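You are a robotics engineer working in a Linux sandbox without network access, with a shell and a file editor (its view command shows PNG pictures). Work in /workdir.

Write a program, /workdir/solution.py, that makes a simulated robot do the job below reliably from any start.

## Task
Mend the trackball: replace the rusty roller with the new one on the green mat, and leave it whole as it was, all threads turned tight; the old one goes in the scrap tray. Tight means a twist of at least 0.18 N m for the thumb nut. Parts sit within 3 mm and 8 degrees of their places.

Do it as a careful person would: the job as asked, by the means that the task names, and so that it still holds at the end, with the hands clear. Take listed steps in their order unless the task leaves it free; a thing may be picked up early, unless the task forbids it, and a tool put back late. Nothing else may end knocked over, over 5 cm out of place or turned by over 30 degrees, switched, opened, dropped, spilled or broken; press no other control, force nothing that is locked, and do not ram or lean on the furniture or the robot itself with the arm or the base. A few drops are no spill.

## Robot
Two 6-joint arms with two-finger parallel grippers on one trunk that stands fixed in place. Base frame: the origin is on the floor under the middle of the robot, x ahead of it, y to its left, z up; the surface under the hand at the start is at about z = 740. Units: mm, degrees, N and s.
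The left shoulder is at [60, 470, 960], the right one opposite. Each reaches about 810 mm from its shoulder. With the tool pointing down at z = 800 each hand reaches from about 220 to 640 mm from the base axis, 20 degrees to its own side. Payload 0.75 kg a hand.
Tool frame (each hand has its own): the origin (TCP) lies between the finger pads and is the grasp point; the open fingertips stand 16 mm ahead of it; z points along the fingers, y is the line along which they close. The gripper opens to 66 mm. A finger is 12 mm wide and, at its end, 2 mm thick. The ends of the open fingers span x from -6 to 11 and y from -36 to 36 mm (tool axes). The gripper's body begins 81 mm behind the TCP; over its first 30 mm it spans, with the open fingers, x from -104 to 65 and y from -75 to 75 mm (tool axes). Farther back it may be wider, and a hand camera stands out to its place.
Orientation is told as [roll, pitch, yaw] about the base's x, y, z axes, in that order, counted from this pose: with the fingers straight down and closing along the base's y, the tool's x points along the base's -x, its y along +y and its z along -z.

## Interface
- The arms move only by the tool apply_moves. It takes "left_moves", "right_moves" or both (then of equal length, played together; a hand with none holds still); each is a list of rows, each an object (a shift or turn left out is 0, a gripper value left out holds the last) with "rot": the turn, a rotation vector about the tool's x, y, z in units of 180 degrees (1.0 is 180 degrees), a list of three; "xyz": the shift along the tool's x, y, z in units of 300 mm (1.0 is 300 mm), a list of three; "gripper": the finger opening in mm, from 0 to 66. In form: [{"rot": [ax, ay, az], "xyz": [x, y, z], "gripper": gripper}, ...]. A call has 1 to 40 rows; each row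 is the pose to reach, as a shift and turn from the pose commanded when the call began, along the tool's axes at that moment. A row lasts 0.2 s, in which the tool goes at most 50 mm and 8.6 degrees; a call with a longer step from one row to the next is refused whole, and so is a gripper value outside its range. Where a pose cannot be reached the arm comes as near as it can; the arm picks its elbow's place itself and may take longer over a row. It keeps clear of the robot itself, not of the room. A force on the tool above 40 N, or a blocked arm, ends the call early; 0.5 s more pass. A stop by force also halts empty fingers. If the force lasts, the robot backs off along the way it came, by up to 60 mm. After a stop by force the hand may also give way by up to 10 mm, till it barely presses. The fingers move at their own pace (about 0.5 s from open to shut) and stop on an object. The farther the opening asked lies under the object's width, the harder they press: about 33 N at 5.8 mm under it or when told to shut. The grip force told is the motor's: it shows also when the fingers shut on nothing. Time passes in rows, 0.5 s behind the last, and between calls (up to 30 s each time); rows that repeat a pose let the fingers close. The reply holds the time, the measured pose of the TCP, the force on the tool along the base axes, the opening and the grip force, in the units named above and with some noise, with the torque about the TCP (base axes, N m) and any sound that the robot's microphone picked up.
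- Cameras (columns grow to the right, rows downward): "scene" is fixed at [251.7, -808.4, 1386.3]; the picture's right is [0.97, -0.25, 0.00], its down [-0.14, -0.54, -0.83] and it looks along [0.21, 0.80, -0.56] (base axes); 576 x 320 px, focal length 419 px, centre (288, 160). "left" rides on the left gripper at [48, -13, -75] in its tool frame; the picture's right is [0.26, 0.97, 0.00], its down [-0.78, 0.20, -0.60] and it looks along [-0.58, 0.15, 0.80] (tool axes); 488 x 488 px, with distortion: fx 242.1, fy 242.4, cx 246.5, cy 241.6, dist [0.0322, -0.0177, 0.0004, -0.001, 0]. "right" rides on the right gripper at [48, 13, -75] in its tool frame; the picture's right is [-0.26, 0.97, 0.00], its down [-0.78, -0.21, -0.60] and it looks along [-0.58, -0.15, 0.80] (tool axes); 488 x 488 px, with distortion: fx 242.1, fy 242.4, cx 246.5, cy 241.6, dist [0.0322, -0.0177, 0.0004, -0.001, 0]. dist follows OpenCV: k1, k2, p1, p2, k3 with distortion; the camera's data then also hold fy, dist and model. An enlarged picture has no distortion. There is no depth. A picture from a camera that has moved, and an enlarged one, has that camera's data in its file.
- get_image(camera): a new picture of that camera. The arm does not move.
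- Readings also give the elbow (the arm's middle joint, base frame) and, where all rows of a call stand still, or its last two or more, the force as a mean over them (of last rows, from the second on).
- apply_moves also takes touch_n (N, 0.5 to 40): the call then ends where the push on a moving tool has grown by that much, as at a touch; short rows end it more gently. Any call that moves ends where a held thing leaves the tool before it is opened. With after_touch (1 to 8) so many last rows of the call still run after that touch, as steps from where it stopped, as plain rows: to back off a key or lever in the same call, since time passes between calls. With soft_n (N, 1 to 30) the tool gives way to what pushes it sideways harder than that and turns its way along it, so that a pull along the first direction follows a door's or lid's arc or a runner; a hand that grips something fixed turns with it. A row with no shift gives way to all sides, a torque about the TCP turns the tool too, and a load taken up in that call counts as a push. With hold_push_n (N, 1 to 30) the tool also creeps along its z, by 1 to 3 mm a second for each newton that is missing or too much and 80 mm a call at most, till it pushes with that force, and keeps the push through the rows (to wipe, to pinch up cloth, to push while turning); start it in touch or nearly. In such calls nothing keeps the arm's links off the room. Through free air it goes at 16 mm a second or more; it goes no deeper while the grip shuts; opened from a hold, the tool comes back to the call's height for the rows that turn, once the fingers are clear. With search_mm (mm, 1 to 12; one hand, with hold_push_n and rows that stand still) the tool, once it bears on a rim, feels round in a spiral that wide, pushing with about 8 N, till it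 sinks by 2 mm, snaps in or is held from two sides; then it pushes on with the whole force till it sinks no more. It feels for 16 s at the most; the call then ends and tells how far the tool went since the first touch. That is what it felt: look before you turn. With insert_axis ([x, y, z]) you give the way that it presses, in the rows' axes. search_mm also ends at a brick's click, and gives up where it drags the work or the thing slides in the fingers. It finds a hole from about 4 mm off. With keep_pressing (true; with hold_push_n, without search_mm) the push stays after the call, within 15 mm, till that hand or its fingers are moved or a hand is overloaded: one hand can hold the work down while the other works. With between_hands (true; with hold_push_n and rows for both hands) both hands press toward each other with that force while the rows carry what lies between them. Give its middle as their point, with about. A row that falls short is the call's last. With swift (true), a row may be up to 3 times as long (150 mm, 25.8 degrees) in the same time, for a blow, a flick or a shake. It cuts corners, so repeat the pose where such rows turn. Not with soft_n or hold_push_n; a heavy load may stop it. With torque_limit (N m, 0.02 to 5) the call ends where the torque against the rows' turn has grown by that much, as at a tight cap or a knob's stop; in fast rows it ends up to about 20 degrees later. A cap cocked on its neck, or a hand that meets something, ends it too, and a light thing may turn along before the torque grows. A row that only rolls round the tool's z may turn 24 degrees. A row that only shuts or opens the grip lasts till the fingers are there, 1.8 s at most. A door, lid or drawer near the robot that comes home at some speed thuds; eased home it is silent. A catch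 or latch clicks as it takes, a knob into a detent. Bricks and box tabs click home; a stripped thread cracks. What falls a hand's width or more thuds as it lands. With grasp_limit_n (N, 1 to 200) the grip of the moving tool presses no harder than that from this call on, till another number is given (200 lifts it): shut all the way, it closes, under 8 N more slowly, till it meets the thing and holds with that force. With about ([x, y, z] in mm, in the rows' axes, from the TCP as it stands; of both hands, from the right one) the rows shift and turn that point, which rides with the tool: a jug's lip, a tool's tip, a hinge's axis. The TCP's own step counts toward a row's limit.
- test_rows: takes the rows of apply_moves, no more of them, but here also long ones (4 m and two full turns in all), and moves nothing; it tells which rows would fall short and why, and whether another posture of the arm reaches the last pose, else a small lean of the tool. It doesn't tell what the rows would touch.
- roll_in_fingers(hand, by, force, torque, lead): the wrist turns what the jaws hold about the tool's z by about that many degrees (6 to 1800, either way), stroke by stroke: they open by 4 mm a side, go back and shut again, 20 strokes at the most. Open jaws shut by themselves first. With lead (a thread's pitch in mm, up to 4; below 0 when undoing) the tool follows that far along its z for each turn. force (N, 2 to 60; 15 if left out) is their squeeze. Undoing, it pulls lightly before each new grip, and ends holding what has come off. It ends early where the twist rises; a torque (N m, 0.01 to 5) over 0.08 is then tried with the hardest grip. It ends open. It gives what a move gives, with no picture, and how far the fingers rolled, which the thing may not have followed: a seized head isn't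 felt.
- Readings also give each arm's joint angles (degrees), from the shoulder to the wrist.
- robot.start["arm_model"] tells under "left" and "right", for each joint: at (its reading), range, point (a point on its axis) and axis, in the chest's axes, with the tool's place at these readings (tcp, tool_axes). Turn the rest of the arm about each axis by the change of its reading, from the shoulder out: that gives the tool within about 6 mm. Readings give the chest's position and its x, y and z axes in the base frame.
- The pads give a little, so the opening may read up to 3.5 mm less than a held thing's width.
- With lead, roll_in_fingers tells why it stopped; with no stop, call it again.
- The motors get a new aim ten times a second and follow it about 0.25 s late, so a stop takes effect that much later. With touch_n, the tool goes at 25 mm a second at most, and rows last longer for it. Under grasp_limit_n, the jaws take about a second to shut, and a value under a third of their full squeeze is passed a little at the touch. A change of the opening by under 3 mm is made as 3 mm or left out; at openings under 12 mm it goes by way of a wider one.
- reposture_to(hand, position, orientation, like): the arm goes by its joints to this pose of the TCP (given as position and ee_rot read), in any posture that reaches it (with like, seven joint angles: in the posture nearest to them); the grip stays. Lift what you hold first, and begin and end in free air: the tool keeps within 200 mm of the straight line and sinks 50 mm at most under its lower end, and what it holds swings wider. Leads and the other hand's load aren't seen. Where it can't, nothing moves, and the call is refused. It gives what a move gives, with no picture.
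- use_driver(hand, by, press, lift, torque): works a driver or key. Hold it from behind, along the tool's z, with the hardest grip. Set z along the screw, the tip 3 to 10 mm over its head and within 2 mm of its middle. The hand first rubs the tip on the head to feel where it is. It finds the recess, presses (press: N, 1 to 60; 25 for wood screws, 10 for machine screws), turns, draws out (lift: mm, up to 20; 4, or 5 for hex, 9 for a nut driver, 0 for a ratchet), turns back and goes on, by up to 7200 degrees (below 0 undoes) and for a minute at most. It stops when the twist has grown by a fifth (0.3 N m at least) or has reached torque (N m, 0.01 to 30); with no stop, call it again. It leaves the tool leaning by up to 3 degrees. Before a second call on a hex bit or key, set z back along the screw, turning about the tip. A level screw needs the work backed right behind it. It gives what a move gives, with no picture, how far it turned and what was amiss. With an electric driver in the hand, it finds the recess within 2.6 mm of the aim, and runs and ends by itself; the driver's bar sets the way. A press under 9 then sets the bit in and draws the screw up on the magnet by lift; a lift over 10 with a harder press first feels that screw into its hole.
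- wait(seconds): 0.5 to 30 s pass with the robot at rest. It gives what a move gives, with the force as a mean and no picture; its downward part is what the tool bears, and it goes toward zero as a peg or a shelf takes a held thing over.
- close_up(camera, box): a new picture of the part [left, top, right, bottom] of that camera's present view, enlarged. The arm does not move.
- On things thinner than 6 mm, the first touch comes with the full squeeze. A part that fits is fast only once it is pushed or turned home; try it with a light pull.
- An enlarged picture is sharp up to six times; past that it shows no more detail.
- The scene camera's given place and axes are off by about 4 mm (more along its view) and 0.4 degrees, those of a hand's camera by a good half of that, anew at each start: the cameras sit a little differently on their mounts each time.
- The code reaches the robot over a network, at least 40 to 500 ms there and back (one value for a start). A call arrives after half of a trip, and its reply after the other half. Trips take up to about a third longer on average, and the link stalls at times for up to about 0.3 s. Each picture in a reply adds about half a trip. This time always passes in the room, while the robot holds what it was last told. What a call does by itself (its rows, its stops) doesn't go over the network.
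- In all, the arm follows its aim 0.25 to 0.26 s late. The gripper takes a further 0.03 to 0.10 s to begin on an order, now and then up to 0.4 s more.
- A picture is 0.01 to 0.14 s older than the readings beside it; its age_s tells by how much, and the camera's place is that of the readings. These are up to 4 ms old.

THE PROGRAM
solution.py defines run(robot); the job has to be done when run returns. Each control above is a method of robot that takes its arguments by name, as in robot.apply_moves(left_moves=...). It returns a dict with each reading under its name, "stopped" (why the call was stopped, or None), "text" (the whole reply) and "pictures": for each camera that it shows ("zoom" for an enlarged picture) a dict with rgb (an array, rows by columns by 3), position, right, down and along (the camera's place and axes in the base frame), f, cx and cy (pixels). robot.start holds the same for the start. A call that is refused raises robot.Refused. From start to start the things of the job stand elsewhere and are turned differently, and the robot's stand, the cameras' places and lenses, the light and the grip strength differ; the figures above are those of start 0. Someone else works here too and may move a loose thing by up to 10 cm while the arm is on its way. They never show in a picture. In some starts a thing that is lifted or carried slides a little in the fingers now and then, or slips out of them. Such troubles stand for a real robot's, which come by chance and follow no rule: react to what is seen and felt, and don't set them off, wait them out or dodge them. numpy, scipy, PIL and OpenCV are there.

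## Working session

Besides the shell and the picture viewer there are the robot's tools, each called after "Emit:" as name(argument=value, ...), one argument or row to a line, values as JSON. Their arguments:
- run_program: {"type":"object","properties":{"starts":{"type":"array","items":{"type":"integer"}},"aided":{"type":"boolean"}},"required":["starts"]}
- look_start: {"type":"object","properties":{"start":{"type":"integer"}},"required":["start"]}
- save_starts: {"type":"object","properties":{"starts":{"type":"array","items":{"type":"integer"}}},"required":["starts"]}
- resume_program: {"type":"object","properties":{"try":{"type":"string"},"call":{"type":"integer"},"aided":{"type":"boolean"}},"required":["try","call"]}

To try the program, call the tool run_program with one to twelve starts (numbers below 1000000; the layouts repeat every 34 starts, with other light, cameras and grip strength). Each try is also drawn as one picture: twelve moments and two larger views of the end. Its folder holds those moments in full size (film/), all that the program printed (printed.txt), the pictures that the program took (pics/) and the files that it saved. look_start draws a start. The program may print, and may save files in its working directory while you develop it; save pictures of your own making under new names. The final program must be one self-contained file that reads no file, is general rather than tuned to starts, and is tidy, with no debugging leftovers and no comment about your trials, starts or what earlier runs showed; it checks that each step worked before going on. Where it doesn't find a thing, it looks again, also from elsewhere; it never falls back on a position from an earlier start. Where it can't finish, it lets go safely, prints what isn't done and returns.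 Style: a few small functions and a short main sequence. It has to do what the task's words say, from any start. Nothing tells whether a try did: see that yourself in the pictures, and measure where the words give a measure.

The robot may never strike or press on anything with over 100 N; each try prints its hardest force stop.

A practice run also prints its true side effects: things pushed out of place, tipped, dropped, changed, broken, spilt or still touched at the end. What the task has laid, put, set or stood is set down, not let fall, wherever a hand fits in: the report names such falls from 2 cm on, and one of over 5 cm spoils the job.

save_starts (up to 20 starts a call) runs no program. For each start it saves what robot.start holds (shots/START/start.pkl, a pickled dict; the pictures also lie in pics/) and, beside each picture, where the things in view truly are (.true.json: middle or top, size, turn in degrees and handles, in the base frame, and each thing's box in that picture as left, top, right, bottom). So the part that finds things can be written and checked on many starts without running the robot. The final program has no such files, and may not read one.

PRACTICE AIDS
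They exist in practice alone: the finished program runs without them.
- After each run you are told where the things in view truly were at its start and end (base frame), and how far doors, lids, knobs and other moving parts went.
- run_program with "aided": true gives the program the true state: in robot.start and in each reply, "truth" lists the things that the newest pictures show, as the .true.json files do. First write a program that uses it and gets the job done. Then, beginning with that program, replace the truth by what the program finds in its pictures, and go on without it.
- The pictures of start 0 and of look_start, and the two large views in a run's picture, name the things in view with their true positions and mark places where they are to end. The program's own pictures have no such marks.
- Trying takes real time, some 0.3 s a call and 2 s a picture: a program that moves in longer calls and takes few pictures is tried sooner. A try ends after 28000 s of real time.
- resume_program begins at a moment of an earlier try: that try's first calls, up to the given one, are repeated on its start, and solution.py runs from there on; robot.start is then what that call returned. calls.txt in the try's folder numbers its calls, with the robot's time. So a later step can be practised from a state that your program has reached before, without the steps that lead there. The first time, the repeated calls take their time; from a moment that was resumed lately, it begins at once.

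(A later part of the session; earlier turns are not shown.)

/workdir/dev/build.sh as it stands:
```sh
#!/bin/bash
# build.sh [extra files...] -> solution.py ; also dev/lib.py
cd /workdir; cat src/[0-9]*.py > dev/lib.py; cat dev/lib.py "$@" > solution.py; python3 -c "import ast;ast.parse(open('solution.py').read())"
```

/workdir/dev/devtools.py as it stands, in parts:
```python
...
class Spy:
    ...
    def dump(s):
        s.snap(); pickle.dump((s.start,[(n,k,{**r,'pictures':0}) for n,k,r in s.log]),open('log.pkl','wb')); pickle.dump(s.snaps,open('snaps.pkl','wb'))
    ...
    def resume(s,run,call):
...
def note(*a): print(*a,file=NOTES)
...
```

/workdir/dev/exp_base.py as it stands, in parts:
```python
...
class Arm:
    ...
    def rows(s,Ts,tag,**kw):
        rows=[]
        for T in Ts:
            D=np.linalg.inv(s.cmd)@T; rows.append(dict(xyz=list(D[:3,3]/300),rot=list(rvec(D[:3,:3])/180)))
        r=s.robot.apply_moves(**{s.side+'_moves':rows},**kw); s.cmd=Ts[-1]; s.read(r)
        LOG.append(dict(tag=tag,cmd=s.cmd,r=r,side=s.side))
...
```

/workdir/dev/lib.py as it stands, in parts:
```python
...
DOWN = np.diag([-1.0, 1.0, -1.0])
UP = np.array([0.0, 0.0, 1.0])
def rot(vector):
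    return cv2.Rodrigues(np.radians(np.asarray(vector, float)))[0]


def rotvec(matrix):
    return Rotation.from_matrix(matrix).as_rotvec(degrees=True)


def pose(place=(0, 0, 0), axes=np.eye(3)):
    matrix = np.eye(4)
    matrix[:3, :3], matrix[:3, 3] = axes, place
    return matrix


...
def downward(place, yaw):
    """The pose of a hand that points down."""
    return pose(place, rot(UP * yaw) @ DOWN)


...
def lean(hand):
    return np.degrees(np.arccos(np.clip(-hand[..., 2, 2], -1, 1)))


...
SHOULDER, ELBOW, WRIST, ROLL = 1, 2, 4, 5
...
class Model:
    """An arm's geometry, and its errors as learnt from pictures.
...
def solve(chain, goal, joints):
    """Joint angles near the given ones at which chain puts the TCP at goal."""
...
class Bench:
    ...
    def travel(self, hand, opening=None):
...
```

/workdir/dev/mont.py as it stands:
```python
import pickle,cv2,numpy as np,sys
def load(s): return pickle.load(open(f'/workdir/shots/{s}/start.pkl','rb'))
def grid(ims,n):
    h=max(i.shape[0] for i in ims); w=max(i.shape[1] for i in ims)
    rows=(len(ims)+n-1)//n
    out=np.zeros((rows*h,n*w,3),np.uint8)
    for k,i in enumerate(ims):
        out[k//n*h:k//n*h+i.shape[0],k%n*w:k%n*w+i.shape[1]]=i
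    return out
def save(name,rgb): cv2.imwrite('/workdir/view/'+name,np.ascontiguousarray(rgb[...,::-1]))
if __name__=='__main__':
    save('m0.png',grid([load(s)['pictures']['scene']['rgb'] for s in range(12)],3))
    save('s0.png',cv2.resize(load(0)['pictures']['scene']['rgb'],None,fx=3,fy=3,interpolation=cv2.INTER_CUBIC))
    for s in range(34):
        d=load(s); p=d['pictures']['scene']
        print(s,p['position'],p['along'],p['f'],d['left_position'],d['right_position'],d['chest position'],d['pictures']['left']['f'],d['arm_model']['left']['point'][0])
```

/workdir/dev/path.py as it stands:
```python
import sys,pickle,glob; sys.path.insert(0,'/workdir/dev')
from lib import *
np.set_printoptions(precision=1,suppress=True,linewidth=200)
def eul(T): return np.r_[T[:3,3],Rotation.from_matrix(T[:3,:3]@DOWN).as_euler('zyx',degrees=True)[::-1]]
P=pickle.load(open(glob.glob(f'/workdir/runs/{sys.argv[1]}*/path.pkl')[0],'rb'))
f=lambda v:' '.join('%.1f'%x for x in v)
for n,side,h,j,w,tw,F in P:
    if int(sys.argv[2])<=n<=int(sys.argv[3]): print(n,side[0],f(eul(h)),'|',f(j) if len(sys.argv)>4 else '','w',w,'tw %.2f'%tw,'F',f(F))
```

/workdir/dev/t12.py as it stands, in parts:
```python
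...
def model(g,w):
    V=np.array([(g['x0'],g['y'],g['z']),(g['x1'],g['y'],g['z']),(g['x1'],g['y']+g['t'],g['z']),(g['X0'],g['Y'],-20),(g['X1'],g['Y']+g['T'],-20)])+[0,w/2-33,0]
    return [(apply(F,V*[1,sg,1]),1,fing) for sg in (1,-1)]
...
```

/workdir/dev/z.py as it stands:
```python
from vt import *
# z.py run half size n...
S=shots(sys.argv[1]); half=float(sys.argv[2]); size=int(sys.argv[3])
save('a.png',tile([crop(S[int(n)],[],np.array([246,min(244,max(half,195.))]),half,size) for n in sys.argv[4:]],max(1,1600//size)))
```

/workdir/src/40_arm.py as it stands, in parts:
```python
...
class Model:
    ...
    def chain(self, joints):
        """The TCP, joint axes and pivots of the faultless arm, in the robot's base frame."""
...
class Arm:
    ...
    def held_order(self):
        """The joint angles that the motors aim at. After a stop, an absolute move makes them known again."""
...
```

```bash
cd /workdir && cat > dev/e13.py <<'E'
def probe(robot,arm,tcp):
    origin=arm.model.chain(arm.held_order())[0]; step=inv(origin)@tcp
    r=robot.r.test_rows(**{arm.side+'_moves':[{"xyz":(step[:3,3]/300).tolist(),"rot":(rotvec(step[:3,:3])/180).tolist()}]})
    return r['text']
def experiment(robot):
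    bench=robot.resume('023_start23',345)
    arm=bench.arm
    note(arm.model.limits)
    for x,y,z,yaw,p in [(232,57,800,-60,0),(232,57,785,-60,0),(232,57,760,-60,0),(250,57,760,-60,0),(270,57,760,-60,0),(290,57,760,-60,0),(232,57,760,0,0),(232,57,760,-120,0),(232,57,760,-60,10),(232,57,760,-60,20),(232,150,760,-60,0),(232,250,760,-60,0),(200,57,800,-60,0),(150,57,800,-60,0),(150,57,850,-60,0)]:
        note(x,y,z,yaw,p,probe(robot,arm,pose((x,y,z),rot((0,p,0))@rot(UP*yaw)@DOWN)))
E
dev/build.sh dev/devtools.py dev/e13.py; sed -n 343,350p runs/023_start23/calls.txt | cut -c1-200
```

```text
343 663.5 s apply_moves
344 663.6 s get_image
345 665.5 s apply_moves
346 666.8 s apply_moves
347 667.0 s get_image
348 668.8 s apply_moves
349 670.1 s apply_moves
350 671.4 s apply_moves
```

Emit:
resume_program(
  try="023_start23",
  call=345,
  aided=true,
)

```text
start 23: the program ran to its end; ended at 668 s after 15 calls; force stops 0; side effects: none; picture: runs/024_start23/film.png
truly, at the start (base frame, mm): roller middle [232.0, 57.0, 747.0], turned 119.0 degrees; yellow ball middle [445.0, 180.0, 786.0], turned -90.0 degrees; trackball cover middle [445.0, 180.0, 799.0], turned -90.0 degrees; thumb nut middle [397.0, 228.0, 804.0], turned -90.0 degrees; thumb nut middle [493.0, 132.0, 804.0], turned -90.0 degrees; scrap tray top [526.0, 30.0, 751.0], turned 90.0 degrees; scrap tray middle [526.0, 30.0, 758.0], turned 90.0 degrees; trackball case middle [445.0, 180.0, 777.0], turned -90.0 degrees; green mat middle [415.0, 180.0, 751.0], turned -90.0 degrees; yellow cloth middle [403.0, -247.0, 759.0], its own corners [[445.0, -349.0, 741.0], [428.0, -241.0, 741.0], [294.0, -159.0, 742.0], [481.0, -243.0, 742.0]], 25% lying open; gamepad leaflet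 middle [719.0, 290.0, 873.0], turned -90.0 degrees; trackball leaflet middle [749.0, -145.0, 873.0], turned -90.0 degrees; pink arcade button middle [505.0, 560.0, 756.0], turned 90.0 degrees
truly, at the end (base frame, mm): roller middle [232.0, 57.0, 747.0], turned 119.0 degrees; yellow ball middle [500.0, 320.0, 776.0], turned -60.0 degrees; trackball cover middle [385.0, 369.0, 753.0], turned -75.0 degrees; thumb nut middle [389.0, 5.0, 754.0], turned 153.0 degrees; thumb nut middle [315.0, 63.0, 754.0], turned -49.0 degrees; scrap tray top [526.0, 30.0, 751.0], turned 90.0 degrees; green mat middle [415.0, 180.0, 751.0], turned -90.0 degrees; pocket spray middle [305.0, -457.0, 783.0], turned -90.0 degrees; trackball case middle [447.0, 179.0, 777.0], turned -90.0 degrees; dusting brush middle [305.0, -520.0, 777.0], turned -90.0 degrees; yellow cloth middle [403.0, -247.0, 759.0], its own corners [[445.0, -349.0, 741.0], [428.0, -241.0, 741.0], [294.0, -159.0, 742.0], [481.0, -243.0, 742.0]], 25% lying open; scrap tray middle [526.0, 30.0, 758.0], turned 90.0 degrees; blue spray cap middle [305.0, -583.0, 753.0], turned 90.0 degrees; swab tube middle [305.0, -646.0, 780.0], turned -90.0 degrees; black tray middle [470.0, -575.0, 754.0], turned -90.0 degrees; red tube cap middle [305.0, -709.0, 750.0], turned 90.0 degrees
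```

```bash
cd /workdir && cat runs/024*/notes.txt | cut -c1-400
```

```text
[[-175.  175.]
 [-104.   70.]
 [   2.  178.]
 [-175.  175.]
 [-105.  126.]
 [-175.  175.]]
232 57 800 -60 0 left hand would fall short: row 1 (row 1: the arm would meet the robot's body; short by 7.0 mm and 1.0 degrees; no clear posture reaches the last pose from here; it does with the tool turned by [-7.0, 13.0, 0.0] degrees about the base axes)
232 57 785 -60 0 left hand would fall short: row 1 (row 1: the arm would meet the robot's body; short by 23.0 mm and 2.0 degrees; no clear posture reaches the last pose from here; it does with the tool turned by [-7.0, 13.0, 0.0] degrees about the base axes)
232 57 760 -60 0 left hand would fall short: row 1 (row 1: the arm would meet the robot's body; short by 50.0 mm and 3.0 degrees; no clear posture reaches the last pose from here; it does with the tool turned by [-7.0, 13.0, 0.0] degrees about the base axes)
250 57 760 -60 0 every row is in reach
270 57 760 -60 0 every row is in reach
290 57 760 -60 0 every row is in reach
232 57 760 0 0 left hand would fall short: row 1 (row 1: the arm would meet the robot's body; short by 6.0 mm and 4.0 degrees; no clear posture reaches the last pose from here; it does with the tool turned by [-11.0, 11.0, 0.0] degrees about the base axes)
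232 57 760 -120 0 left hand would fall short: row 1 (row 1: the arm would meet the robot's body; short by 48.0 mm and 28.0 degrees; no clear posture reaches the last pose from here; it does with the tool turned by [8.0, 13.0, 0.0] degrees about the base axes)
232 57 760 -60 10 left hand would fall short: row 1 (row 1: the arm would meet the robot's body; short by 31.0 mm and 5.0 degrees; no clear posture reaches the last pose from here; it does with the tool turned by [-7.0, 13.0, 1.0] degrees about the base axes)
232 57 760 -60 20 every row is in reach
232 150 760 -60 0 left hand would fall short: row 1 (row 1: the arm would meet the robot's body; short by 67.0 mm and 3.0 degrees; no clear posture reaches the last pose from here; it does with the tool turned by [-7.0, 13.0, 0.0] degrees about the base axes)
232 250 760 -60 0 left hand would fall short: row 1 (row 1: the arm would meet the robot's body; short by 109.0 mm and 4.0 degrees; no clear posture reaches the last pose from here; it does with the tool turned by [-7.0, 13.0, 0.0] degrees about the base axes)
200 57 800 -60 0 left hand would fall short: row 1 (row 1: the arm would meet the robot's body; short by 40.0 mm and 4.0 degrees; no clear posture reaches the last pose from here)
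150 57 800 -60 0 left hand would fall short: row 1 (row 1: the arm would meet the robot's body; short by 80.0 mm and 5.0 degrees; no clear posture reaches the last pose from here)
150 57 850 -60 0 left hand would fall short: row 1 (row 1: the arm would meet the robot's body; short by 22.0 mm and 2.0 degrees; no clear posture reaches the last pose from here)
END 345 cpu 0 looks 0
```

```bash
cd /workdir && cat > dev/e13.py <<'E'
import re
def probe(robot,arm,*tcps):
    origin=arm.model.chain(arm.held_order())[0]
    r=robot.r.test_rows(**{arm.side+'_moves':[{"xyz":(step[:3,3]/300).tolist(),"rot":(rotvec(step[:3,:3])/180).tolist()} for step in inv(origin)@np.array(tcps)]})
    return r['text']
def edge(robot,arm,a,b,R):
    lo,hi=0,1; a,b=np.array(a,float),np.array(b,float)
    if 'every row' not in probe(robot,arm,pose(a,R)): return None
    for _ in range(8):
        m=(lo+hi)/2
        if 'every row' in probe(robot,arm,pose(a,R),pose(a+(b-a)*m,R)): lo=m
        else: hi=m
    return a+(b-a)*(lo+hi)/2
def experiment(robot):
    bench=robot.resume('023_start23',345)
    arm=bench.arm
    bench.travel(downward((-90,-100,110),-50))
    out=[]
    for yaw,p,z,y in [(yaw,0,760,57) for yaw in (60,30,0,-30,-60,-90,-120,-150,-180)]+[(yaw,p,760,57) for yaw in (0,-60,-90,-180) for p in (-15,15,25)]+[(yaw,0,z,57) for yaw in (0,-90,-180) for z in (790,820,850)]+[(-90,0,760,y) for y in (-60,150,250)]:
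        R=rot((0,-p,0))@rot(UP*yaw)@DOWN
        e=edge(robot,arm,(320,y,z),(120,y,z),R); note(yaw,p,e); out.append((e,R))
    pickle.dump(out,open('edge.pkl','wb'))
E
dev/build.sh dev/devtools.py dev/e13.py
```

```text
(no output)
```

Emit:
resume_program(
  try="023_start23",
  call=345,
  aided=true,
)

```text
start 23: the program ran to its end; ended at 714 s after 290 calls; force stops 0; side effects: none; picture: runs/025_start23/film.png
truly, at the start (base frame, mm): roller middle [232.0, 57.0, 747.0], turned 119.0 degrees; yellow ball middle [445.0, 180.0, 786.0], turned -90.0 degrees; trackball cover middle [445.0, 180.0, 799.0], turned -90.0 degrees; thumb nut middle [397.0, 228.0, 804.0], turned -90.0 degrees; thumb nut middle [493.0, 132.0, 804.0], turned -90.0 degrees; scrap tray top [526.0, 30.0, 751.0], turned 90.0 degrees; scrap tray middle [526.0, 30.0, 758.0], turned 90.0 degrees; trackball case middle [445.0, 180.0, 777.0], turned -90.0 degrees; green mat middle [415.0, 180.0, 751.0], turned -90.0 degrees; yellow cloth middle [403.0, -247.0, 759.0], its own corners [[445.0, -349.0, 741.0], [428.0, -241.0, 741.0], [294.0, -159.0, 742.0], [481.0, -243.0, 742.0]], 25% lying open; gamepad leaflet middle [719.0, 290.0, 873.0], turned -90.0 degrees; trackball leaflet middle [749.0, -145.0, 873.0], turned -90.0 degrees; pink arcade button middle [505.0, 560.0, 756.0], turned 90.0 degrees
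truly, at the end (base frame, mm): roller middle [232.0, 57.0, 747.0], turned 119.0 degrees; thumb nut middle [389.0, 5.0, 754.0], turned 153.0 degrees; thumb nut middle [315.0, 63.0, 754.0], turned -49.0 degrees; rusty roller middle [527.0, 34.0, 758.0], turned -34.0 degrees; green mat middle [415.0, 180.0, 751.0], turned -90.0 degrees; trackball case middle [447.0, 179.0, 777.0], turned -90.0 degrees; scrap tray middle [526.0, 30.0, 758.0], turned 90.0 degrees; pocket spray middle [305.0, -457.0, 783.0], turned -90.0 degrees; dusting brush middle [305.0, -520.0, 777.0], turned -90.0 degrees; yellow cloth middle [403.0, -247.0, 759.0], its own corners [[445.0, -349.0, 741.0], [428.0, -241.0, 741.0], [294.0, -159.0, 742.0], [481.0, -243.0, 742.0]], 25% lying open; blue spray cap middle [305.0, -583.0, 753.0], turned 90.0 degrees; swab tube middle [305.0, -646.0, 780.0], turned -90.0 degrees; black tray middle [470.0, -575.0, 754.0], turned -90.0 degrees; red tube cap middle [305.0, -709.0, 750.0], turned 90.0 degrees; gamepad leaflet middle [719.0, 290.0, 873.0], turned -90.0 degrees
```

```bash
cd /workdir && cat runs/025*/notes.txt | cut -c1-400
```

```text
60 0 [247.7  57.  760. ]
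30 0 [228.2  57.  760. ]
0 0 [233.7  57.  760. ]
-30 0 [230.5  57.  760. ]
-60 0 [247.7  57.  760. ]
-90 0 [250.1  57.  760. ]
-120 0 [247.7  57.  760. ]
-150 0 [225.9  57.  760. ]
-180 0 [203.2  57.  760. ]
0 -15 [188.4  57.  760. ]
0 15 [258.7  57.  760. ]
0 25 [268.8  57.  760. ]
-60 -15 [225.1  57.  760. ]
-60 15 [269.6  57.  760. ]
-60 25 [282.9  57.  760. ]
-90 -15 [222.7  57.  760. ]
-90 15 [272.  57. 760.]
-90 25 [285.2  57.  760. ]
-180 -15 [189.1  57.  760. ]
-180 15 [307.9  57.  760. ]
-180 25 None
0 0 [200.9  57.  790. ]
0 0 [189.1  57.  820. ]
0 0 [183.7  57.  850. ]
-90 0 [233.7  57.  790. ]
-90 0 [225.1  57.  820. ]
-90 0 [211.  57. 850.]
-180 0 [200.1  57.  790. ]
-180 0 [188.4  57.  820. ]
-180 0 [177.4  57.  850. ]
-90 0 [250.1 -60.  760. ]
-90 0 [250.9 150.  760. ]
-90 0 [250.9 250.  760. ]
END 346 cpu 0 looks 0
```

```bash
cd /workdir && grep -v jump runs/023_start30/notes.txt | awk '/^bring 6[0-9][0-9]/{f=1} f' | head -64 | cut -c1-150; grep -v jump runs/023_start2/notes.txt | awk '/^bring 3[0-9][0-9] new/{f=1} f' | head -24 | cut -c1-150;  python3 dev/path.py 023_start2 332 343
```

```text
bring 645 thumb nut l
  see 647 cover [31.  -1.1 46.8  0.5] true [31.  -1.  52.5] -89.0 0
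  see 649 thumb nut [ -27.5 -133.2   -0.8  -12.7] true [ -28.  -133.     7.5] -140.0 0
  -> left cost 5.0 save 2.1 [  0.5  -0.4   4.8  -5.8  -6.9 -40.3]
surround 649 thumb nut l
  see 651 thumb nut [ -27.3 -133.3   -0.7  -12.8] true [ -28.  -133.     7.5] -140.0 0
take 661 thumb nut l
  width 24.4 grasp [  0.9  -0.5   6.   -5.8  -6.9 -40.6]
set_down 668 l
   ! 670 ['stopped in row 7 (left hand): the held thing left the tool; the commanded pose is now the measured one']
TROUBLE 670 the left arm was stopped: stopped in row 7 (left hand): the held thing left the tool; the commanded pose is now the measured one
free_hand 670 l
bring 676 thumb nut l
  see 678 cover [31.  -1.  47.   0.5] true [31.  -1.  52.5] -89.0 0
  see 680 thumb nut NOT FOUND true [  48.  -102.     7.5] 132.0 180
  see 682 thumb nut NOT FOUND true [  48.  -102.     7.5] 132.0 180
  see 688 thumb nut [  47.4 -101.5   -0.1   -0.3] true [  48.  -102.     7.5] 132.0 180
  -> left cost 17.4 save 2.9 [ -0.   -0.9   5.6 -15.    0.  -90. ]
surround 688 thumb nut l
  see 691 thumb nut [  47.7 -101.9    0.1   -0.2] true [  48.  -102.     7.5] 132.0 180
  settle 694 +13 () True [ 0.2 -0.4  0.5 -0.1 -0.1 -0.1]
take 707 thumb nut l
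  settle 708 +11 (2, 4) True [ 0.7 -0.3  0.1 -0.2  0.   0.2]
  width 23.9 grasp [  0.4  -1.8   8.8 -15.2  -0.  -90.2]
set_down 719 l
  hold 722 False [  0.4  -1.8   8.8 -15.2  -0.  -90.2] at [ 77.3 -47.8  68.7] true [ 78.  -48.   77.5] -176.0 180
  see 722 cover [30.6 -0.6 47.2  0.5] true [31.  -1.  52.5] -89.0 0
  hold 724 False [  0.4  -1.8   8.8 -15.2  -0.  -90.2] at [ 77.4 -47.6  68.9] true [ 78.  -48.   77.5] -176.0 180
  see 724 cover [30.6 -0.6 47.2  0.5] true [31.  -1.  52.5] -89.0 0
  settle 727 +9 (0.8,) True [-0.2  0.6 -1.1  0.1  0.1  0.1]
  see 744 cover [30.8 -0.8 47.2  0.5] true [31.  -1.  52.5] -89.0 0
  see 744 thumb nut [ 75.9 -46.2  56.7  50.6] true [ 79.  -48.   57.5] -176.0 180
TROUBLE 744 the thumb nut is not in its place
free_hand 744 l
bring 744 thumb nut l
  see 746 cover [31.1 -1.2 46.9  0.5] true [31.  -1.  52.5] -89.0 0
  see 748 thumb nut [ 76.7 -46.9  56.7  50.6] true [ 79.  -48.   57.5] -176.0 180
  -> left cost 4.2 save 0.0 [ -0.   -0.7   4.8  -9.    0.  -90. ]
surround 748 thumb nut l
  see 750 thumb nut [ 76.2 -46.4  56.9  50.4] true [ 79.  -48.   57.5] -176.0 180
take 758 thumb nut l
TROUBLE 759 the fingers did not close on the thumb nut
free_hand 759 l
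bring 765 thumb nut l
  see 767 cover [30.8 -1.1 47.2  0.5] true [31.  -1.  52.5] -89.0 0
  see 769 thumb nut [ 77.4 -47.1  56.9  50.8] true [ 80.  -48.   57.5] 177.0 180
  -> left cost 4.2 save 0.0 [ -0.   -0.7   4.8  -9.    0.  -90. ]
surround 769 thumb nut l
  see 771 thumb nut [ 76.9 -46.8  56.8  50.6] true [ 80.  -48.   57.5] 177.0 180
  settle 772 +8 () True [-0.2 -0.3 -0.5  0.2  0.3  0.1]
take 780 thumb nut l
TROUBLE 781 the fingers did not close on the thumb nut
free_hand 781 l
bring 790 thumb nut l
  see 792 cover [31.1 -1.1 46.9  0.5] true [31.  -1.  52.5] -89.0 0
  see 794 thumb nut [ 77.2 -47.3  56.9  51.1] true [ 80.  -49.   57.5] 169.0 180
  -> left cost 4.2 save 0.0 [ -0.   -0.7   4.8  -9.    0.  -90. ]
surround 794 thumb nut l
  see 796 thumb nut [ 76.4 -46.7  57.   51.2] true [ 80.  -49.   57.5] 169.0 180
take 803 thumb nut l
TROUBLE 804 the fingers did not close on the thumb nut
free_hand 804 l
bring 810 thumb nut l
  see 812 cover [31.  -1.2 46.9  0.5] true [31.  -1.  52.5] -89.0 0
bring 326 new roller r
  see 329 case [30.7 -1.3  0.   0. ] true [31.  -1.  30.5] -90.0 0
  see 331 new roller [ -90.2 -195.8    0.   -92. ] true [ -90.  -196.     7.5] 89.0 10
  -> right cost 2.4 save 0.3 [  0.1  -0.    4.1  -0.   -3.  180. ]
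surround 331 new roller r
  see 334 new roller [ -90.4 -195.7    0.   -90. ] true [ -90.  -196.     7.5] 89.0 10
   ! 340 ['stops so far: 1, the hardest at 40 N', 'stopped in row 3 (right hand): the force on the tool passed its limit at 40 N (the readings are fro
TROUBLE 340 the right arm was stopped: stopped in row 3 (right hand): the force on the tool passed its limit at 40 N (the readings are from after the 
free_hand 340 r
bring 348 new roller r
  see 351 case [30.7 -0.8 -0.1  0. ] true [31.  -2.  30.5] -90.0 0
  see 353 new roller [ -90.2 -196.     0.   -90. ] true [ -90.  -197.     7.5] 89.0 8
  -> right cost 2.4 save 0.3 [  0.1  -0.    4.1  -0.   -3.  180. ]
surround 353 new roller r
  see 356 new roller [ -89.8 -195.6    0.   -90. ] true [ -90.  -197.     7.5] 89.0 8
  settle 358 +14 () False [ 1.1 -1.2  2.2  0.4  0.  -0.4]
take 372 new roller r
  width 10.6 grasp [  1.    4.1   6.6   0.3  -2.3 179.9]
set_down 380 r
  hold 383 False [  1.    4.1   6.6   0.3  -2.3 179.9] at [17.5 18.7 70.9] true [20.  14.  77.5] 30.0 1
  see 383 case [30.7  0.1  0.1 -0.1] true [30.  -1.  30.5] -90.0 0
  hold 385 False [  1.    4.1   6.6   0.3  -2.3 179.9] at [18.8 21.1 33.8] true [21.  16.  40.5] 30.0 1
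  see 385 case [33.8  0.3  0.1 -0.1] true [30.  -1.  30.5] -90.0 0
  settle 385 +8 (0.4, 1.5) True [ 0.1 -0.3  0.4  0.2 -0.2  0.1]
332 r -93.2 -199.3 88.5 -3.3 0.4 87.6 |  w 66.0 tw -0.10 F -1.9 -5.1 -1.3
333 r -90.7 -195.8 36.6 -3.0 0.1 87.8 |  w 23.8 tw -0.11 F 0.5 -0.7 2.8
335 r -91.0 -195.8 17.8 -2.9 -0.1 89.5 |  w 23.8 tw -0.12 F 2.7 1.8 1.4
336 r -91.1 -196.0 15.4 -3.0 -0.1 90.0 |  w 23.8 tw -0.08 F -3.4 -3.6 0.0
337 r -90.6 -195.9 12.9 -3.1 -0.2 90.3 |  w 23.8 tw -0.05 F -0.1 0.6 -0.1
338 r -89.4 -196.0 11.1 -2.9 -0.3 90.2 |  w 23.8 tw 0.04 F 1.6 2.5 0.5
339 r -90.4 -197.1 8.4 -3.1 0.1 89.7 |  w 23.8 tw -0.04 F -2.8 -6.3 6.5
340 r -89.8 -197.3 6.8 -3.0 0.1 89.6 |  w 23.4 tw -0.08 F 0.7 -0.6 1.7
341 r -89.7 -197.4 6.8 -3.0 0.1 89.6 |  w 23.8 tw -0.09 F 2.4 1.0 -1.8
342 r -89.7 -197.6 6.8 -3.1 0.1 89.7 |  w 35.6 tw -0.08 F 1.1 1.7 -1.6
343 r -89.8 -197.5 9.5 -3.0 0.0 89.8 |  w 35.6 tw -0.07 F 5.9 6.5 -2.7
```

```bash
cd /workdir/dev && cat vt.py && python3 z.py 023_start30 90 400 649 651 688 691 722 724 744 750 && cp ../view/a.png ../view/b.png && python3 z.py 023_start2 110 400 331 334 383 385
```

```text
import sys,pickle,glob; sys.path.insert(0,'/workdir/dev')
from lib import *
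from mont import grid as tile, save
np.set_printoptions(precision=2,suppress=True,linewidth=200)
def shots(*runs):
    out={}
    for r in runs:
        f=glob.glob(f'/workdir/runs/{r}*/shots.pkl')[0]
        for n,side,pics,cam,tcp,w,*more in pickle.load(open(f,'rb')):
            if pics[side]['rgb'] is None: pics[side]['rgb']=cv2.imread(f.replace('shots.pkl','look_%04d.png'%n))[...,::-1]
            p=Picture(pics[side]); p.camera=cam; p.tcp=tcp; p.width=w; p.side=side; p.n=n; p.more=more; out[n]=p
            H=p.hand=tcp if more else tcp@TIPS
            for f_ in finger_spots(w): p.blank(apply(H,f_))
    return out
def crop(p,solids,centre=None,half=50,size=400,dots=(),reach=2):
    if centre is None: centre=solids[0].corners.mean(0)
    c=p.pixels(np.array(centre,float)) if len(centre)==3 else np.array(centre,float); k=size/2/half
    M=np.array([[k,0,size/2-k*c[0]],[0,k,size/2-k*c[1]]]); im=cv2.warpAffine(p.rgb,M,(size,size),flags=cv2.INTER_CUBIC).clip(0,255).astype(np.uint8)
    def dot(us,col):
        for u in us: cv2.circle(im,tuple((16*((u-c)*k+size/2)).astype(int).tolist()),16,col,-1,cv2.LINE_AA,4)
    for s in solids:
        dot(p.pixels(outline(s,p.camera[:3,3])[0]),(255,0,255))
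        if reach: dot(p.edges(s,p.camera,reach)[1],(0,255,255))
    if len(dots): dot(p.pixels(np.array(dots,float)),(255,0,0))
    cv2.putText(im,str(getattr(p,'n','')),(3,14),0,.5,(255,0,255),1)
    return im
def ps(T): return np.r_[T[:3,3],rotvec(T[:3,:3])]
from scipy.optimize import least_squares
def polydist(p,s,cam,found):
    P,T=outline(s._replace(spacing=min(s.spacing,.5)),cam[:3,3]); u=p.pixels(P,cam); t=p.pixels(P+.05*T,cam)-u; t/=norm(t,axis=1,keepdims=True)+1e-12
    from scipy.spatial import cKDTree
    i=cKDTree(u).query(found)[1]; d=found-u[i]; return d[:,0]*-t[i,1]+d[:,1]*t[i,0]
def shape_fit(pics,make,x0,reaches=(6,3,2),camfree=True,prior=None):
    """make(x)->solids"""
    x=np.array(x0,float); x0=x.copy()
    for r in reaches:
        if camfree and r<=3:
            for p in pics:
                if not hasattr(p,'cam0'): p.cam0=p.camera
                p.camera=p.fit_camera(make(x)+MAT,p.cam0,np.diag(np.square([.3]*3+[.06]*3)),[2]).pose
        E=[[p.edges(s,p.camera,r)[1] for s in make(x)] for p in pics]
        def res(x,split=False):
            ss=make(x); R=[np.concatenate([polydist(p,s,p.camera,e[k]) if len(e[k]) else np.zeros(0) for p,e in zip(pics,E)]) for k,s in enumerate(ss)]
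            return R if split else np.r_[np.concatenate(R),(x-x0)*.02]
        x=least_squares(res,x,loss='cauchy',f_scale=r/6,jac=lambda x:np.array([(res(x+d)-res(x))/.02 for d in .02*np.eye(len(x))]).T,max_nfev=6).x
    print('x',x,'\n  n,med|r|',[(len(r),round(float(np.median(np.abs(r))),2)) for r in res(x,True)])
    return x
```

View /workdir/view/b.png

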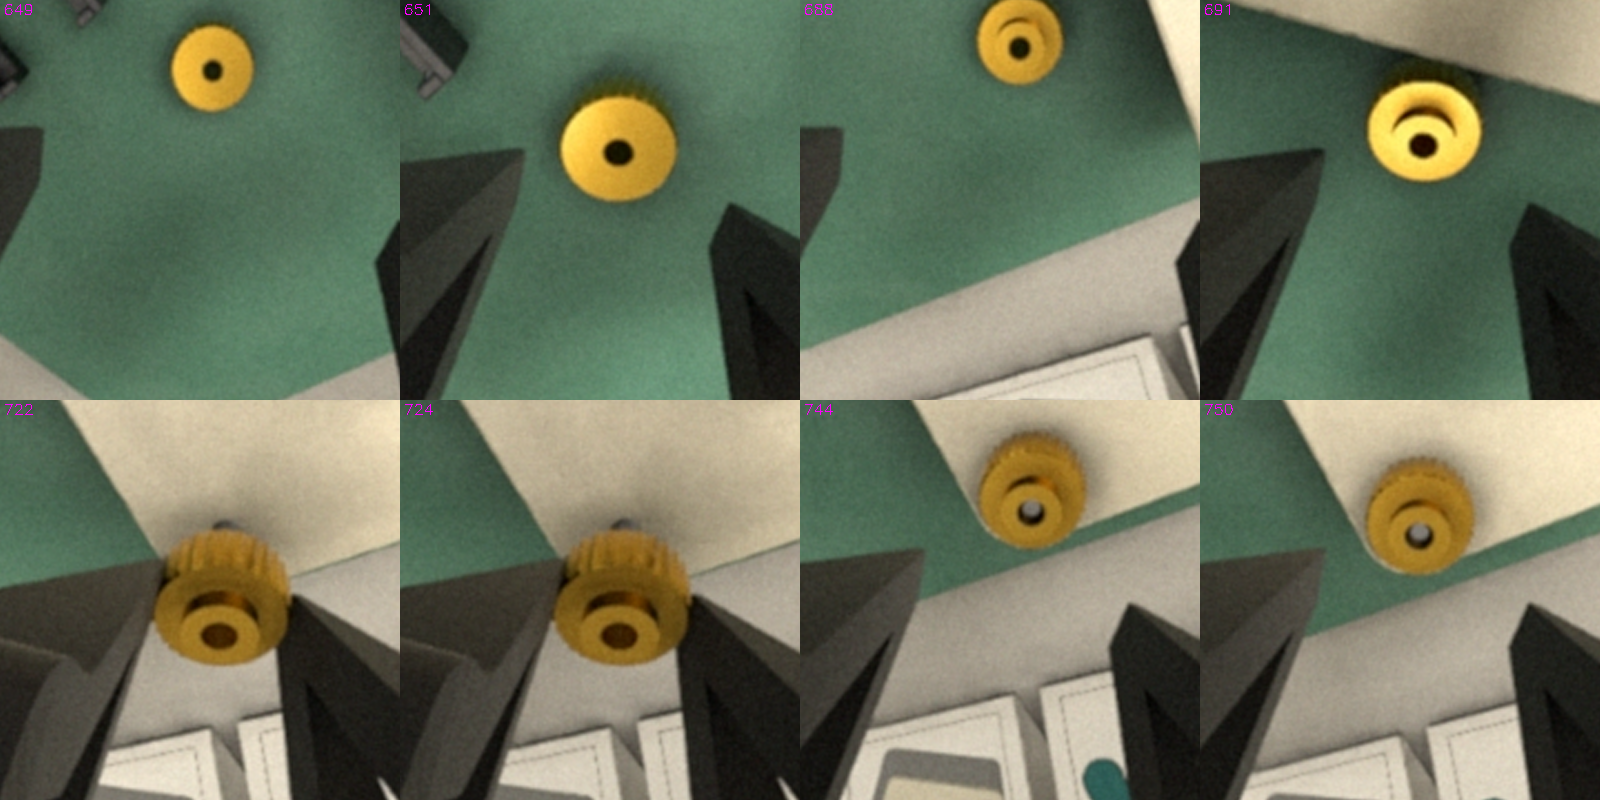

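View /workdir/view/a.png

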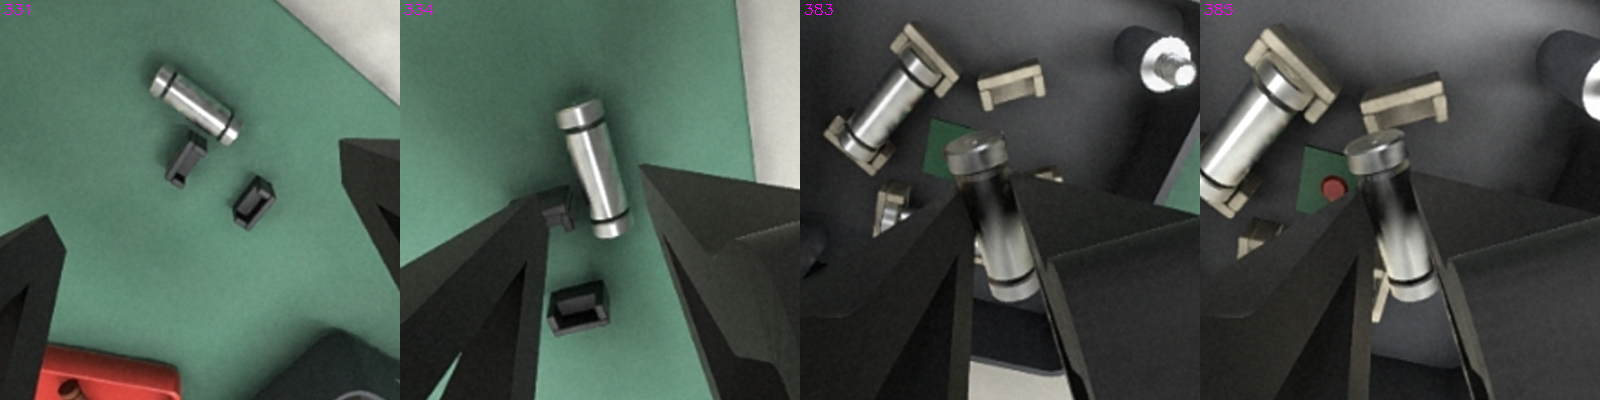

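```bash
cd /workdir && for s in 0 1 2 3 11 13 23 30; do stat -c '%y' runs/023_start$s/look_0001.png runs/023_start$s/notes.txt | cut -c12-19 | tr '\n' ' '; echo $s; done; cat > dev/t31.py <<'E'
import sys,pickle,glob; sys.path.insert(0,'/workdir/dev')
from lib import *
np.set_printoptions(precision=2,suppress=True,linewidth=200)
def calls(run):
    d=f'/workdir/runs/{run}/'; S=pickle.load(open(d+'snaps.pkl','rb')); start,L=pickle.load(open(d+'log.pkl','rb'))
    n0=max(S)-len(L)
    M={s:Model(start,s,np.eye(4)) for s in('left','right')}; out=[]
    for i,(name,kw,r) in enumerate(L):
        n=n0+i
        if name!='apply_moves' or n not in S: continue
        side='left' if 'left_moves' in kw else 'right'; k=side=='right'; rows=kw[side+'_moves']
        a,b=S[n][0]['arms'][k][1],S[n+1][0]['arms'][k][1]
        if a['order'] is None or b['order'] is None: continue
        m=M[side]; o=m.chain(a['order'])[0]
        kind='roll' if 'xyz' not in rows[0] else 'settle' if len(rows)==3 and np.allclose(rows[0]['xyz'],rows[1]['xyz']) else 'move'
        row=rows[-2] if kind!='roll' else None
        peak=solve(m.chain,o@pose(np.array(row['xyz'])*300,rot(np.array(row['rot'])*180)),b['order']) if row else b['order']
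        piv=m.chain(b['joints'])[2]; lever=norm((piv[WRIST]-piv[SHOULDER])[:2])/510
        out.append(dict(n=n+1,side=side,kind=kind,j0=a['joints'],j1=b['joints'],o0=a['order'],o1=b['order'],peak=peak,lever=lever,rows=len(rows),held=S[n][0]['held'],F=r[side+'_wrist_force'],M=r[side+'_moment']))
    return out
if __name__=='__main__':
  D={}
  for s in (0,1,2,3,11,13,23,30):
    C=D[s]=calls(f'023_start{s}')
    for side in('left','right'):
        res=[]
        for kind in('settle','move'):
          for sg in(1,-1):
            v=np.array([(c['peak'][1]-c['j1'][1])/c['lever'] for c in C if c['side']==side and c['kind']==kind and sg*(c['j1'][1]-c['j0'][1])>.1 and sg*(c['peak'][1]-c['o1'][1])>0.3])
            res.append('%s%+d n=%3d %s'%(kind[0],sg,len(v),np.percentile(v,[15,50,85]) if len(v) else ''))
        print(s,side[0],' | '.join(res))
  pickle.dump(D,open('/tmp/calls.pkl','wb'))
E
python3 dev/t31.py
```

```text
04:46:00 05:28:50 0
04:47:04 05:28:53 1
04:45:51 05:34:56 2
04:45:59 05:27:47 3
04:47:04 05:34:56 11
04:47:04 05:21:50 13
04:45:59 05:11:08 23
04:46:54 05:23:21 30
0 l s+1 n=188 [-0.44 -0.2  -0.02] | s-1 n=134 [-2.9  -2.67 -2.32] | m+1 n= 52 [-0.46 -0.21  0.09] | m-1 n= 58 [-2.74 -2.49 -2.2 ]
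0 r s+1 n= 10 [-0.35 -0.26 -0.19] | s-1 n= 11 [-3.09 -2.97 -2.8 ] | m+1 n= 11 [-0.42 -0.24  0.04] | m-1 n= 12 [-3.08 -2.83 -2.52]
1 l s+1 n= 91 [-0.5  -0.2   0.01] | s-1 n= 65 [-2.78 -2.6  -2.35] | m+1 n= 24 [-0.46 -0.16  0.12] | m-1 n= 31 [-2.85 -2.55 -2.36]
1 r s+1 n= 98 [-0.36 -0.11  0.15] | s-1 n= 84 [-3.01 -2.84 -2.58] | m+1 n= 36 [-0.32 -0.09  0.15] | m-1 n= 44 [-3.2  -2.78 -2.4 ]
2 l s+1 n= 97 [-0.31 -0.12  0.07] | s-1 n= 72 [-2.96 -2.73 -2.5 ] | m+1 n= 26 [-0.39 -0.15  0.17] | m-1 n= 33 [-2.96 -2.64 -2.39]
2 r s+1 n= 78 [-0.41 -0.26 -0.09] | s-1 n= 69 [-2.96 -2.8  -2.58] | m+1 n= 31 [-0.55 -0.2  -0.07] | m-1 n= 36 [-2.93 -2.74 -2.47]
3 l s+1 n=165 [-0.52 -0.32 -0.12] | s-1 n=130 [-3.03 -2.83 -2.6 ] | m+1 n= 41 [-0.57 -0.28 -0.06] | m-1 n= 51 [-3.01 -2.76 -2.54]
3 r s+1 n=  8 [-0.55 -0.27 -0.14] | s-1 n=  8 [-3.18 -3.02 -2.97] | m+1 n= 11 [-0.42 -0.18  0.02] | m-1 n= 10 [-3.42 -2.81 -2.56]
11 l s+1 n= 13 [-0.45 -0.39 -0.26] | s-1 n= 16 [-3.06 -2.97 -2.85] | m+1 n= 78 [-0.29 -0.17  0.02] | m-1 n= 82 [-3.28 -3.09 -2.9 ]
11 r s+1 n= 17 [-0.43 -0.26 -0.14] | s-1 n= 10 [-2.95 -2.79 -2.46] | m+1 n=119 [-0.35 -0.08  0.14] | m-1 n=130 [-2.98 -2.78 -2.57]
13 l s+1 n=135 [-0.59 -0.38 -0.15] | s-1 n=128 [-3.31 -3.04 -2.68] | m+1 n= 46 [-0.54 -0.31  0.03] | m-1 n= 52 [-3.34 -3.06 -2.69]
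13 r s+1 n=  0  | s-1 n=  0  | m+1 n=  4 [-0.92 -0.56 -0.25] | m-1 n=  4 [-2.69 -2.55 -2.44]
23 l s+1 n= 88 [-0.36 -0.17  0.07] | s-1 n=100 [-3.18 -2.87 -2.45] | m+1 n= 48 [-0.25  0.13  1.93] | m-1 n= 35 [-3.03 -2.85 -2.51]
23 r s+1 n=  0  | s-1 n=  0  | m+1 n=  5 [-0.87 -0.39 -0.17] | m-1 n=  4 [-2.91 -2.7  -2.02]
30 l s+1 n=166 [-0.55 -0.29 -0.08] | s-1 n=153 [-2.97 -2.77 -2.56] | m+1 n= 50 [-0.56 -0.35 -0.11] | m-1 n= 72 [-2.96 -2.74 -2.56]
30 r s+1 n=  0  | s-1 n=  0  | m+1 n=  4 [-0.41 -0.3  -0.22] | m-1 n=  4 [-2.73 -2.71 -2.33]
```

```bash
cd /workdir && cat > dev/t32.py <<'E'
import sys,pickle,glob; sys.path.insert(0,'/workdir/dev')
from lib import *
np.set_printoptions(precision=1,suppress=True,linewidth=200)
D=pickle.load(open('/tmp/calls.pkl','rb'))
for s,C in D.items():
    P={(n,side):h for n,side,h,*_ in pickle.load(open(f'runs/023_start{s}/path.pkl','rb'))}
    grp=[]
    for c in C:
        if c['kind']=='roll' and c['rows']>14 and (c['n']-1,c['side']) in P:
            d=P[c['n'],c['side']][:3,3]-P[c['n']-1,c['side']][:3,3]
            if not grp or c['n']-grp[-1][-1][0]>20: grp.append([])
            grp[-1].append((c['n'],d,c['side'],lean(P[c['n'],c['side']]),c['j1']-c['j0'],c['j1'][2]))
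    for g in grp:
        d=np.array([e[1] for e in g]); print(s,g[0][2][0],g[0][0],g[-1][0],'lean %.0f elbow %.0f'%(g[0][3],g[0][5]),'n',len(g),'mean',d.mean(0),'sd',d.std(0),'dj',np.round(10*np.mean([e[4] for e in g],0)))
E
python3 dev/t32.py; grep -h -E "wind" runs/023_start{0,1,2,3,13,30}/notes.txt | awk '{printf "%s:%s ", $2,$3} END{print ""}'
```

```text
0 l 63 79 lean 3 elbow 89 n 13 mean [ 0.1 -0.1  0.5] sd [0.8 0.5 0.4] dj [-0. -0. -0. -0.  0.  0.]
0 l 148 152 lean 10 elbow 41 n 3 mean [ 1.3 -0.8  3.1] sd [0.6 1.3 2.9] dj [-0. -2. -1. -1. -1. 31.]
0 l 173 226 lean 9 elbow 38 n 16 mean [ 0.1 -0.4  1.2] sd [0.9 1.3 2. ] dj [ 0. -1.  1. -0. -1.  2.]
0 l 636 653 lean 0 elbow 84 n 9 mean [ 0.   0.2 -0.1] sd [0.6 0.4 0.4] dj [-0. -0.  1. -0. -1. -2.]
0 l 797 837 lean 10 elbow 40 n 11 mean [ 0.4 -0.4  1.3] sd [0.5 1.2 1.8] dj [ 0. -1. -1. -0.  0. -3.]
1 l 72 103 lean 3 elbow 72 n 14 mean [0.1 0.2 0.4] sd [0.6 0.7 0.3] dj [-0. -0.  0. -0.  1.  1.]
1 r 167 204 lean 0 elbow 59 n 13 mean [0.6 0.4 1.7] sd [1.3 0.9 2.2] dj [-0. -1. -2.  0.  1. -2.]
1 l 791 819 lean 0 elbow 67 n 9 mean [-0.3  0.1 -0.3] sd [0.9 0.8 0.9] dj [ 0. -0.  1. -0. -1. -2.]
1 r 959 992 lean 0 elbow 60 n 10 mean [0.3 0.  0.6] sd [1.1 0.9 2.1] dj [ 0. -0. -0. -1.  0.  1.]
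2 l 60 79 lean 3 elbow 72 n 13 mean [ 0.  -0.1  0.5] sd [0.6 0.4 0.6] dj [ 0. -0. -0. -0.  0.  1.]
2 r 140 154 lean 0 elbow 54 n 12 mean [0.2 0.2 0.6] sd [0.5 0.5 0.4] dj [-0. -1.  0.  0. -0. -1.]
2 l 666 685 lean 0 elbow 68 n 9 mean [-0.2  0.4 -0.1] sd [0.3 0.6 0.4] dj [-0. -0.  1. -0. -0. -2.]
2 r 784 802 lean 0 elbow 54 n 9 mean [0.2 0.1 0.6] sd [0.5 0.7 0.8] dj [ 0. -0. -1. -0.  1.  1.]
3 l 65 84 lean 3 elbow 88 n 13 mean [ 0.1 -0.1  0.3] sd [0.5 0.4 0.3] dj [-0. -0.  0.  0. -0.  0.]
3 l 144 218 lean 9 elbow 39 n 18 mean [ 0.1 -0.4  1.4] sd [1.3 0.8 3.1] dj [ 0. -1. -0.  0.  0.  2.]
3 l 637 651 lean 0 elbow 84 n 9 mean [-0.3  0.1 -0.2] sd [0.3 0.4 0.2] dj [-0.  0.  0.  1.  0. -1.]
3 l 780 822 lean 9 elbow 37 n 12 mean [ 0.  -0.2  1.3] sd [0.7 1.  1.8] dj [ 0. -1.  0.  0.  0. -2.]
11 l 61 79 lean 3 elbow 62 n 13 mean [ 0.1 -0.2  0.5] sd [0.3 0.6 0.4] dj [ 0. -0. -0. -0.  0.  1.]
11 r 151 186 lean 0 elbow 37 n 10 mean [-0.1  1.2  3. ] sd [2.2 1.5 2.4] dj [ 0. -1. -3.  2.  2. 38.]
13 l 61 76 lean 3 elbow 95 n 12 mean [ 0.1 -0.1  0.4] sd [0.4 0.5 0.3] dj [-0. -0. -0.  0.  0. -1.]
13 l 134 168 lean 3 elbow 42 n 13 mean [0.1 0.3 0.9] sd [1.  1.8 1.5] dj [ -0.  -1.   0.  -0.   1. -21.]
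13 l 610 622 lean 0 elbow 90 n 10 mean [ 0.   0.  -0.1] sd [0.5 0.4 0.1] dj [ 0.  0.  0. -0. -0. -1.]
13 l 715 730 lean 3 elbow 40 n 9 mean [-0.2 -0.2 -0.5] sd [0.4 0.9 1.6] dj [ 0. -1.  2.  0. -2. -1.]
23 l 63 81 lean 3 elbow 106 n 13 mean [0.1 0.  0.3] sd [0.5 0.6 0.4] dj [ 0. -0. -0. -0.  0.  1.]
23 l 138 159 lean 0 elbow 57 n 14 mean [ 0.1 -0.2  0.7] sd [0.7 0.5 1. ] dj [ 0. -0. -1.  0.  1.  1.]
30 l 60 78 lean 3 elbow 89 n 13 mean [ 0.  -0.1  0.3] sd [0.5 0.4 0.3] dj [ 0. -0.  0. -0. -0.  0.]
30 l 138 187 lean 9 elbow 43 n 18 mean [0.  0.1 0.8] sd [0.7 0.9 2.4] dj [-0. -1.  0. -0.  0.  2.]
30 l 583 595 lean 0 elbow 85 n 9 mean [-0.2  0.1 -0.2] sd [0.6 0.6 0.2] dj [-0.  0.  0.  0.  0. -1.]
663:-0.01 673:0.01 685:0.01 696:0.29 849:0.05 865:0.08 876:0.04 893:0.07 906:0.02 921:-0.00 932:0.22 826:-0.03 836:-0.01 847:0.02 858:-0.03 870:-0.04 883:0.27 1000:-0.02 1014:-0.02 1026:0.02 1037:0.34 694:-0.05 706:-0.04 716:-0.01 725:0.26 811:-0.02 823:-0.00 835:0.01 847:0.14 861:0.29 658:0.03 668:-0.01 679:0.02 694:0.30 837:0.03 849:0.03 868:0.03 879:0.04 900:0.03 910:0.02 923:0.30 630:0.03 640:0.03 653:0.20 738:-0.00 750:-0.03 760:-0.03 776:0.24 602:-0.02 613:-0.04 624:-0.02 636:0.27 
```

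```bash
cd /workdir && grep -E "see [0-9]+ (case|cover)|^take|^set_down|False" runs/023_start13/notes.txt | awk '$2>180 && $2<330' | cut -c1-130; python3 dev/path.py 023_start13 192 215
```

```text
  see 182 cover [29.  -5.3 46.8  3.6] true [29.  -5.  52.5] -86.0 0
take 199 thumb nut l
  settle 200 +14 (2, 4) False [ 0.3 -0.3 -8.3  0.2  0.4 -0.1]
set_down 214 l
  settle 218 +14 (2,) False [-1.2  0.9  2.2 -1.1 -0.7  0. ]
  see 242 cover [ 19.6 -21.7  47.   -9.8] true [ 19.  -22.   52.5] -100.0 0
  see 247 cover [ 19.5 -21.5  47.2  -9.7] true [ 19.  -22.   52.5] -100.0 0
take 256 cover l
set_down 263 l
  see 280 cover [-27.2 194.7   1.1  75. ] true [-27.  195.    6.5] -15.0 0
take 300 ball l
set_down 310 l
192 l 81.5 -50.7 62.8 -3.6 -4.8 -37.0 |  w 37.6 tw -0.02 F 13.7 -10.5 2.4
193 l 79.6 -49.7 60.0 -3.4 -4.4 -36.9 |  w 37.6 tw -0.01 F 7.4 -4.7 1.0
194 l 80.4 -50.3 63.1 -3.5 -4.5 -37.0 |  w 37.6 tw 0.02 F -17.2 11.4 -2.8
195 l 78.8 -48.8 55.5 -3.1 -4.0 -37.0 |  w 37.6 tw 0.02 F 18.3 -12.8 0.7
196 l 79.8 -49.3 56.6 -3.4 -4.4 -37.0 |  w 37.6 tw -0.03 F 20.0 -13.7 0.0
197 l 79.1 -49.1 56.8 -3.3 -4.2 -37.0 |  w 37.6 tw -0.01 F -3.3 1.9 -2.4
198 l 79.5 -49.2 59.7 -3.3 -4.4 -37.0 |  w 37.6 tw -0.04 F -4.9 5.5 -3.2
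199 l 80.2 -50.2 62.1 -3.5 -4.5 -37.0 |  w 37.6 tw 0.01 F 4.0 -2.1 -1.6
200 l 80.1 -50.6 62.1 -3.6 -4.5 -37.0 |  w 24.3 tw -0.03 F 16.8 -10.5 1.4
201 l 79.5 -50.5 63.0 -3.4 -4.4 -37.0 |  w 24.3 tw -0.00 F -22.8 16.4 -1.9
202 l 79.2 -50.4 63.4 -3.3 -4.3 -37.1 |  w 24.3 tw 0.02 F 3.2 -3.6 -0.8
203 l 79.2 -50.5 63.6 -3.4 -4.2 -37.3 |  w 24.3 tw 0.01 F -15.2 10.2 -1.9
204 l 79.3 -50.1 63.8 -3.3 -4.2 -37.1 |  w 24.3 tw 0.01 F 14.5 -10.7 -4.3
205 l 79.5 -50.1 62.6 -3.4 -4.3 -37.0 |  w 24.3 tw -0.00 F 4.2 -3.0 -8.4
206 l 79.2 -49.9 64.3 -3.3 -4.2 -37.0 |  w 24.3 tw -0.06 F 10.7 -7.0 -6.5
207 l 79.1 -49.9 64.4 -3.3 -4.1 -37.1 |  w 24.3 tw 0.00 F 7.9 -5.6 -8.1
208 l 78.6 -49.2 66.1 -3.2 -3.8 -36.9 |  w 24.2 tw -0.08 F -6.3 4.2 -9.2
209 l 78.8 -48.9 66.2 -3.2 -3.8 -36.9 |  w 24.2 tw -0.00 F -4.9 4.4 -9.1
210 l 78.6 -48.8 67.8 -3.0 -3.7 -36.9 |  w 24.2 tw -0.01 F -20.8 15.2 -9.6
211 l 80.2 -49.9 69.7 -3.3 -4.1 -36.9 |  w 24.2 tw 0.03 F -8.4 6.2 -7.3
212 l 81.0 -49.9 72.5 -3.3 -4.1 -36.9 |  w 24.2 tw -0.04 F 5.4 -2.8 -6.9
213 l 81.0 -50.1 72.5 -3.3 -4.1 -37.0 |  w 24.2 tw 0.06 F -1.9 1.1 -8.2
214 l 80.5 -50.8 72.8 -3.3 -4.1 -37.1 |  w 24.2 tw -0.03 F -14.0 10.1 -11.3
215 l 79.6 -50.3 74.6 -3.1 -3.8 -37.4 |  w 24.2 tw 0.03 F -12.6 8.8 -8.3
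```

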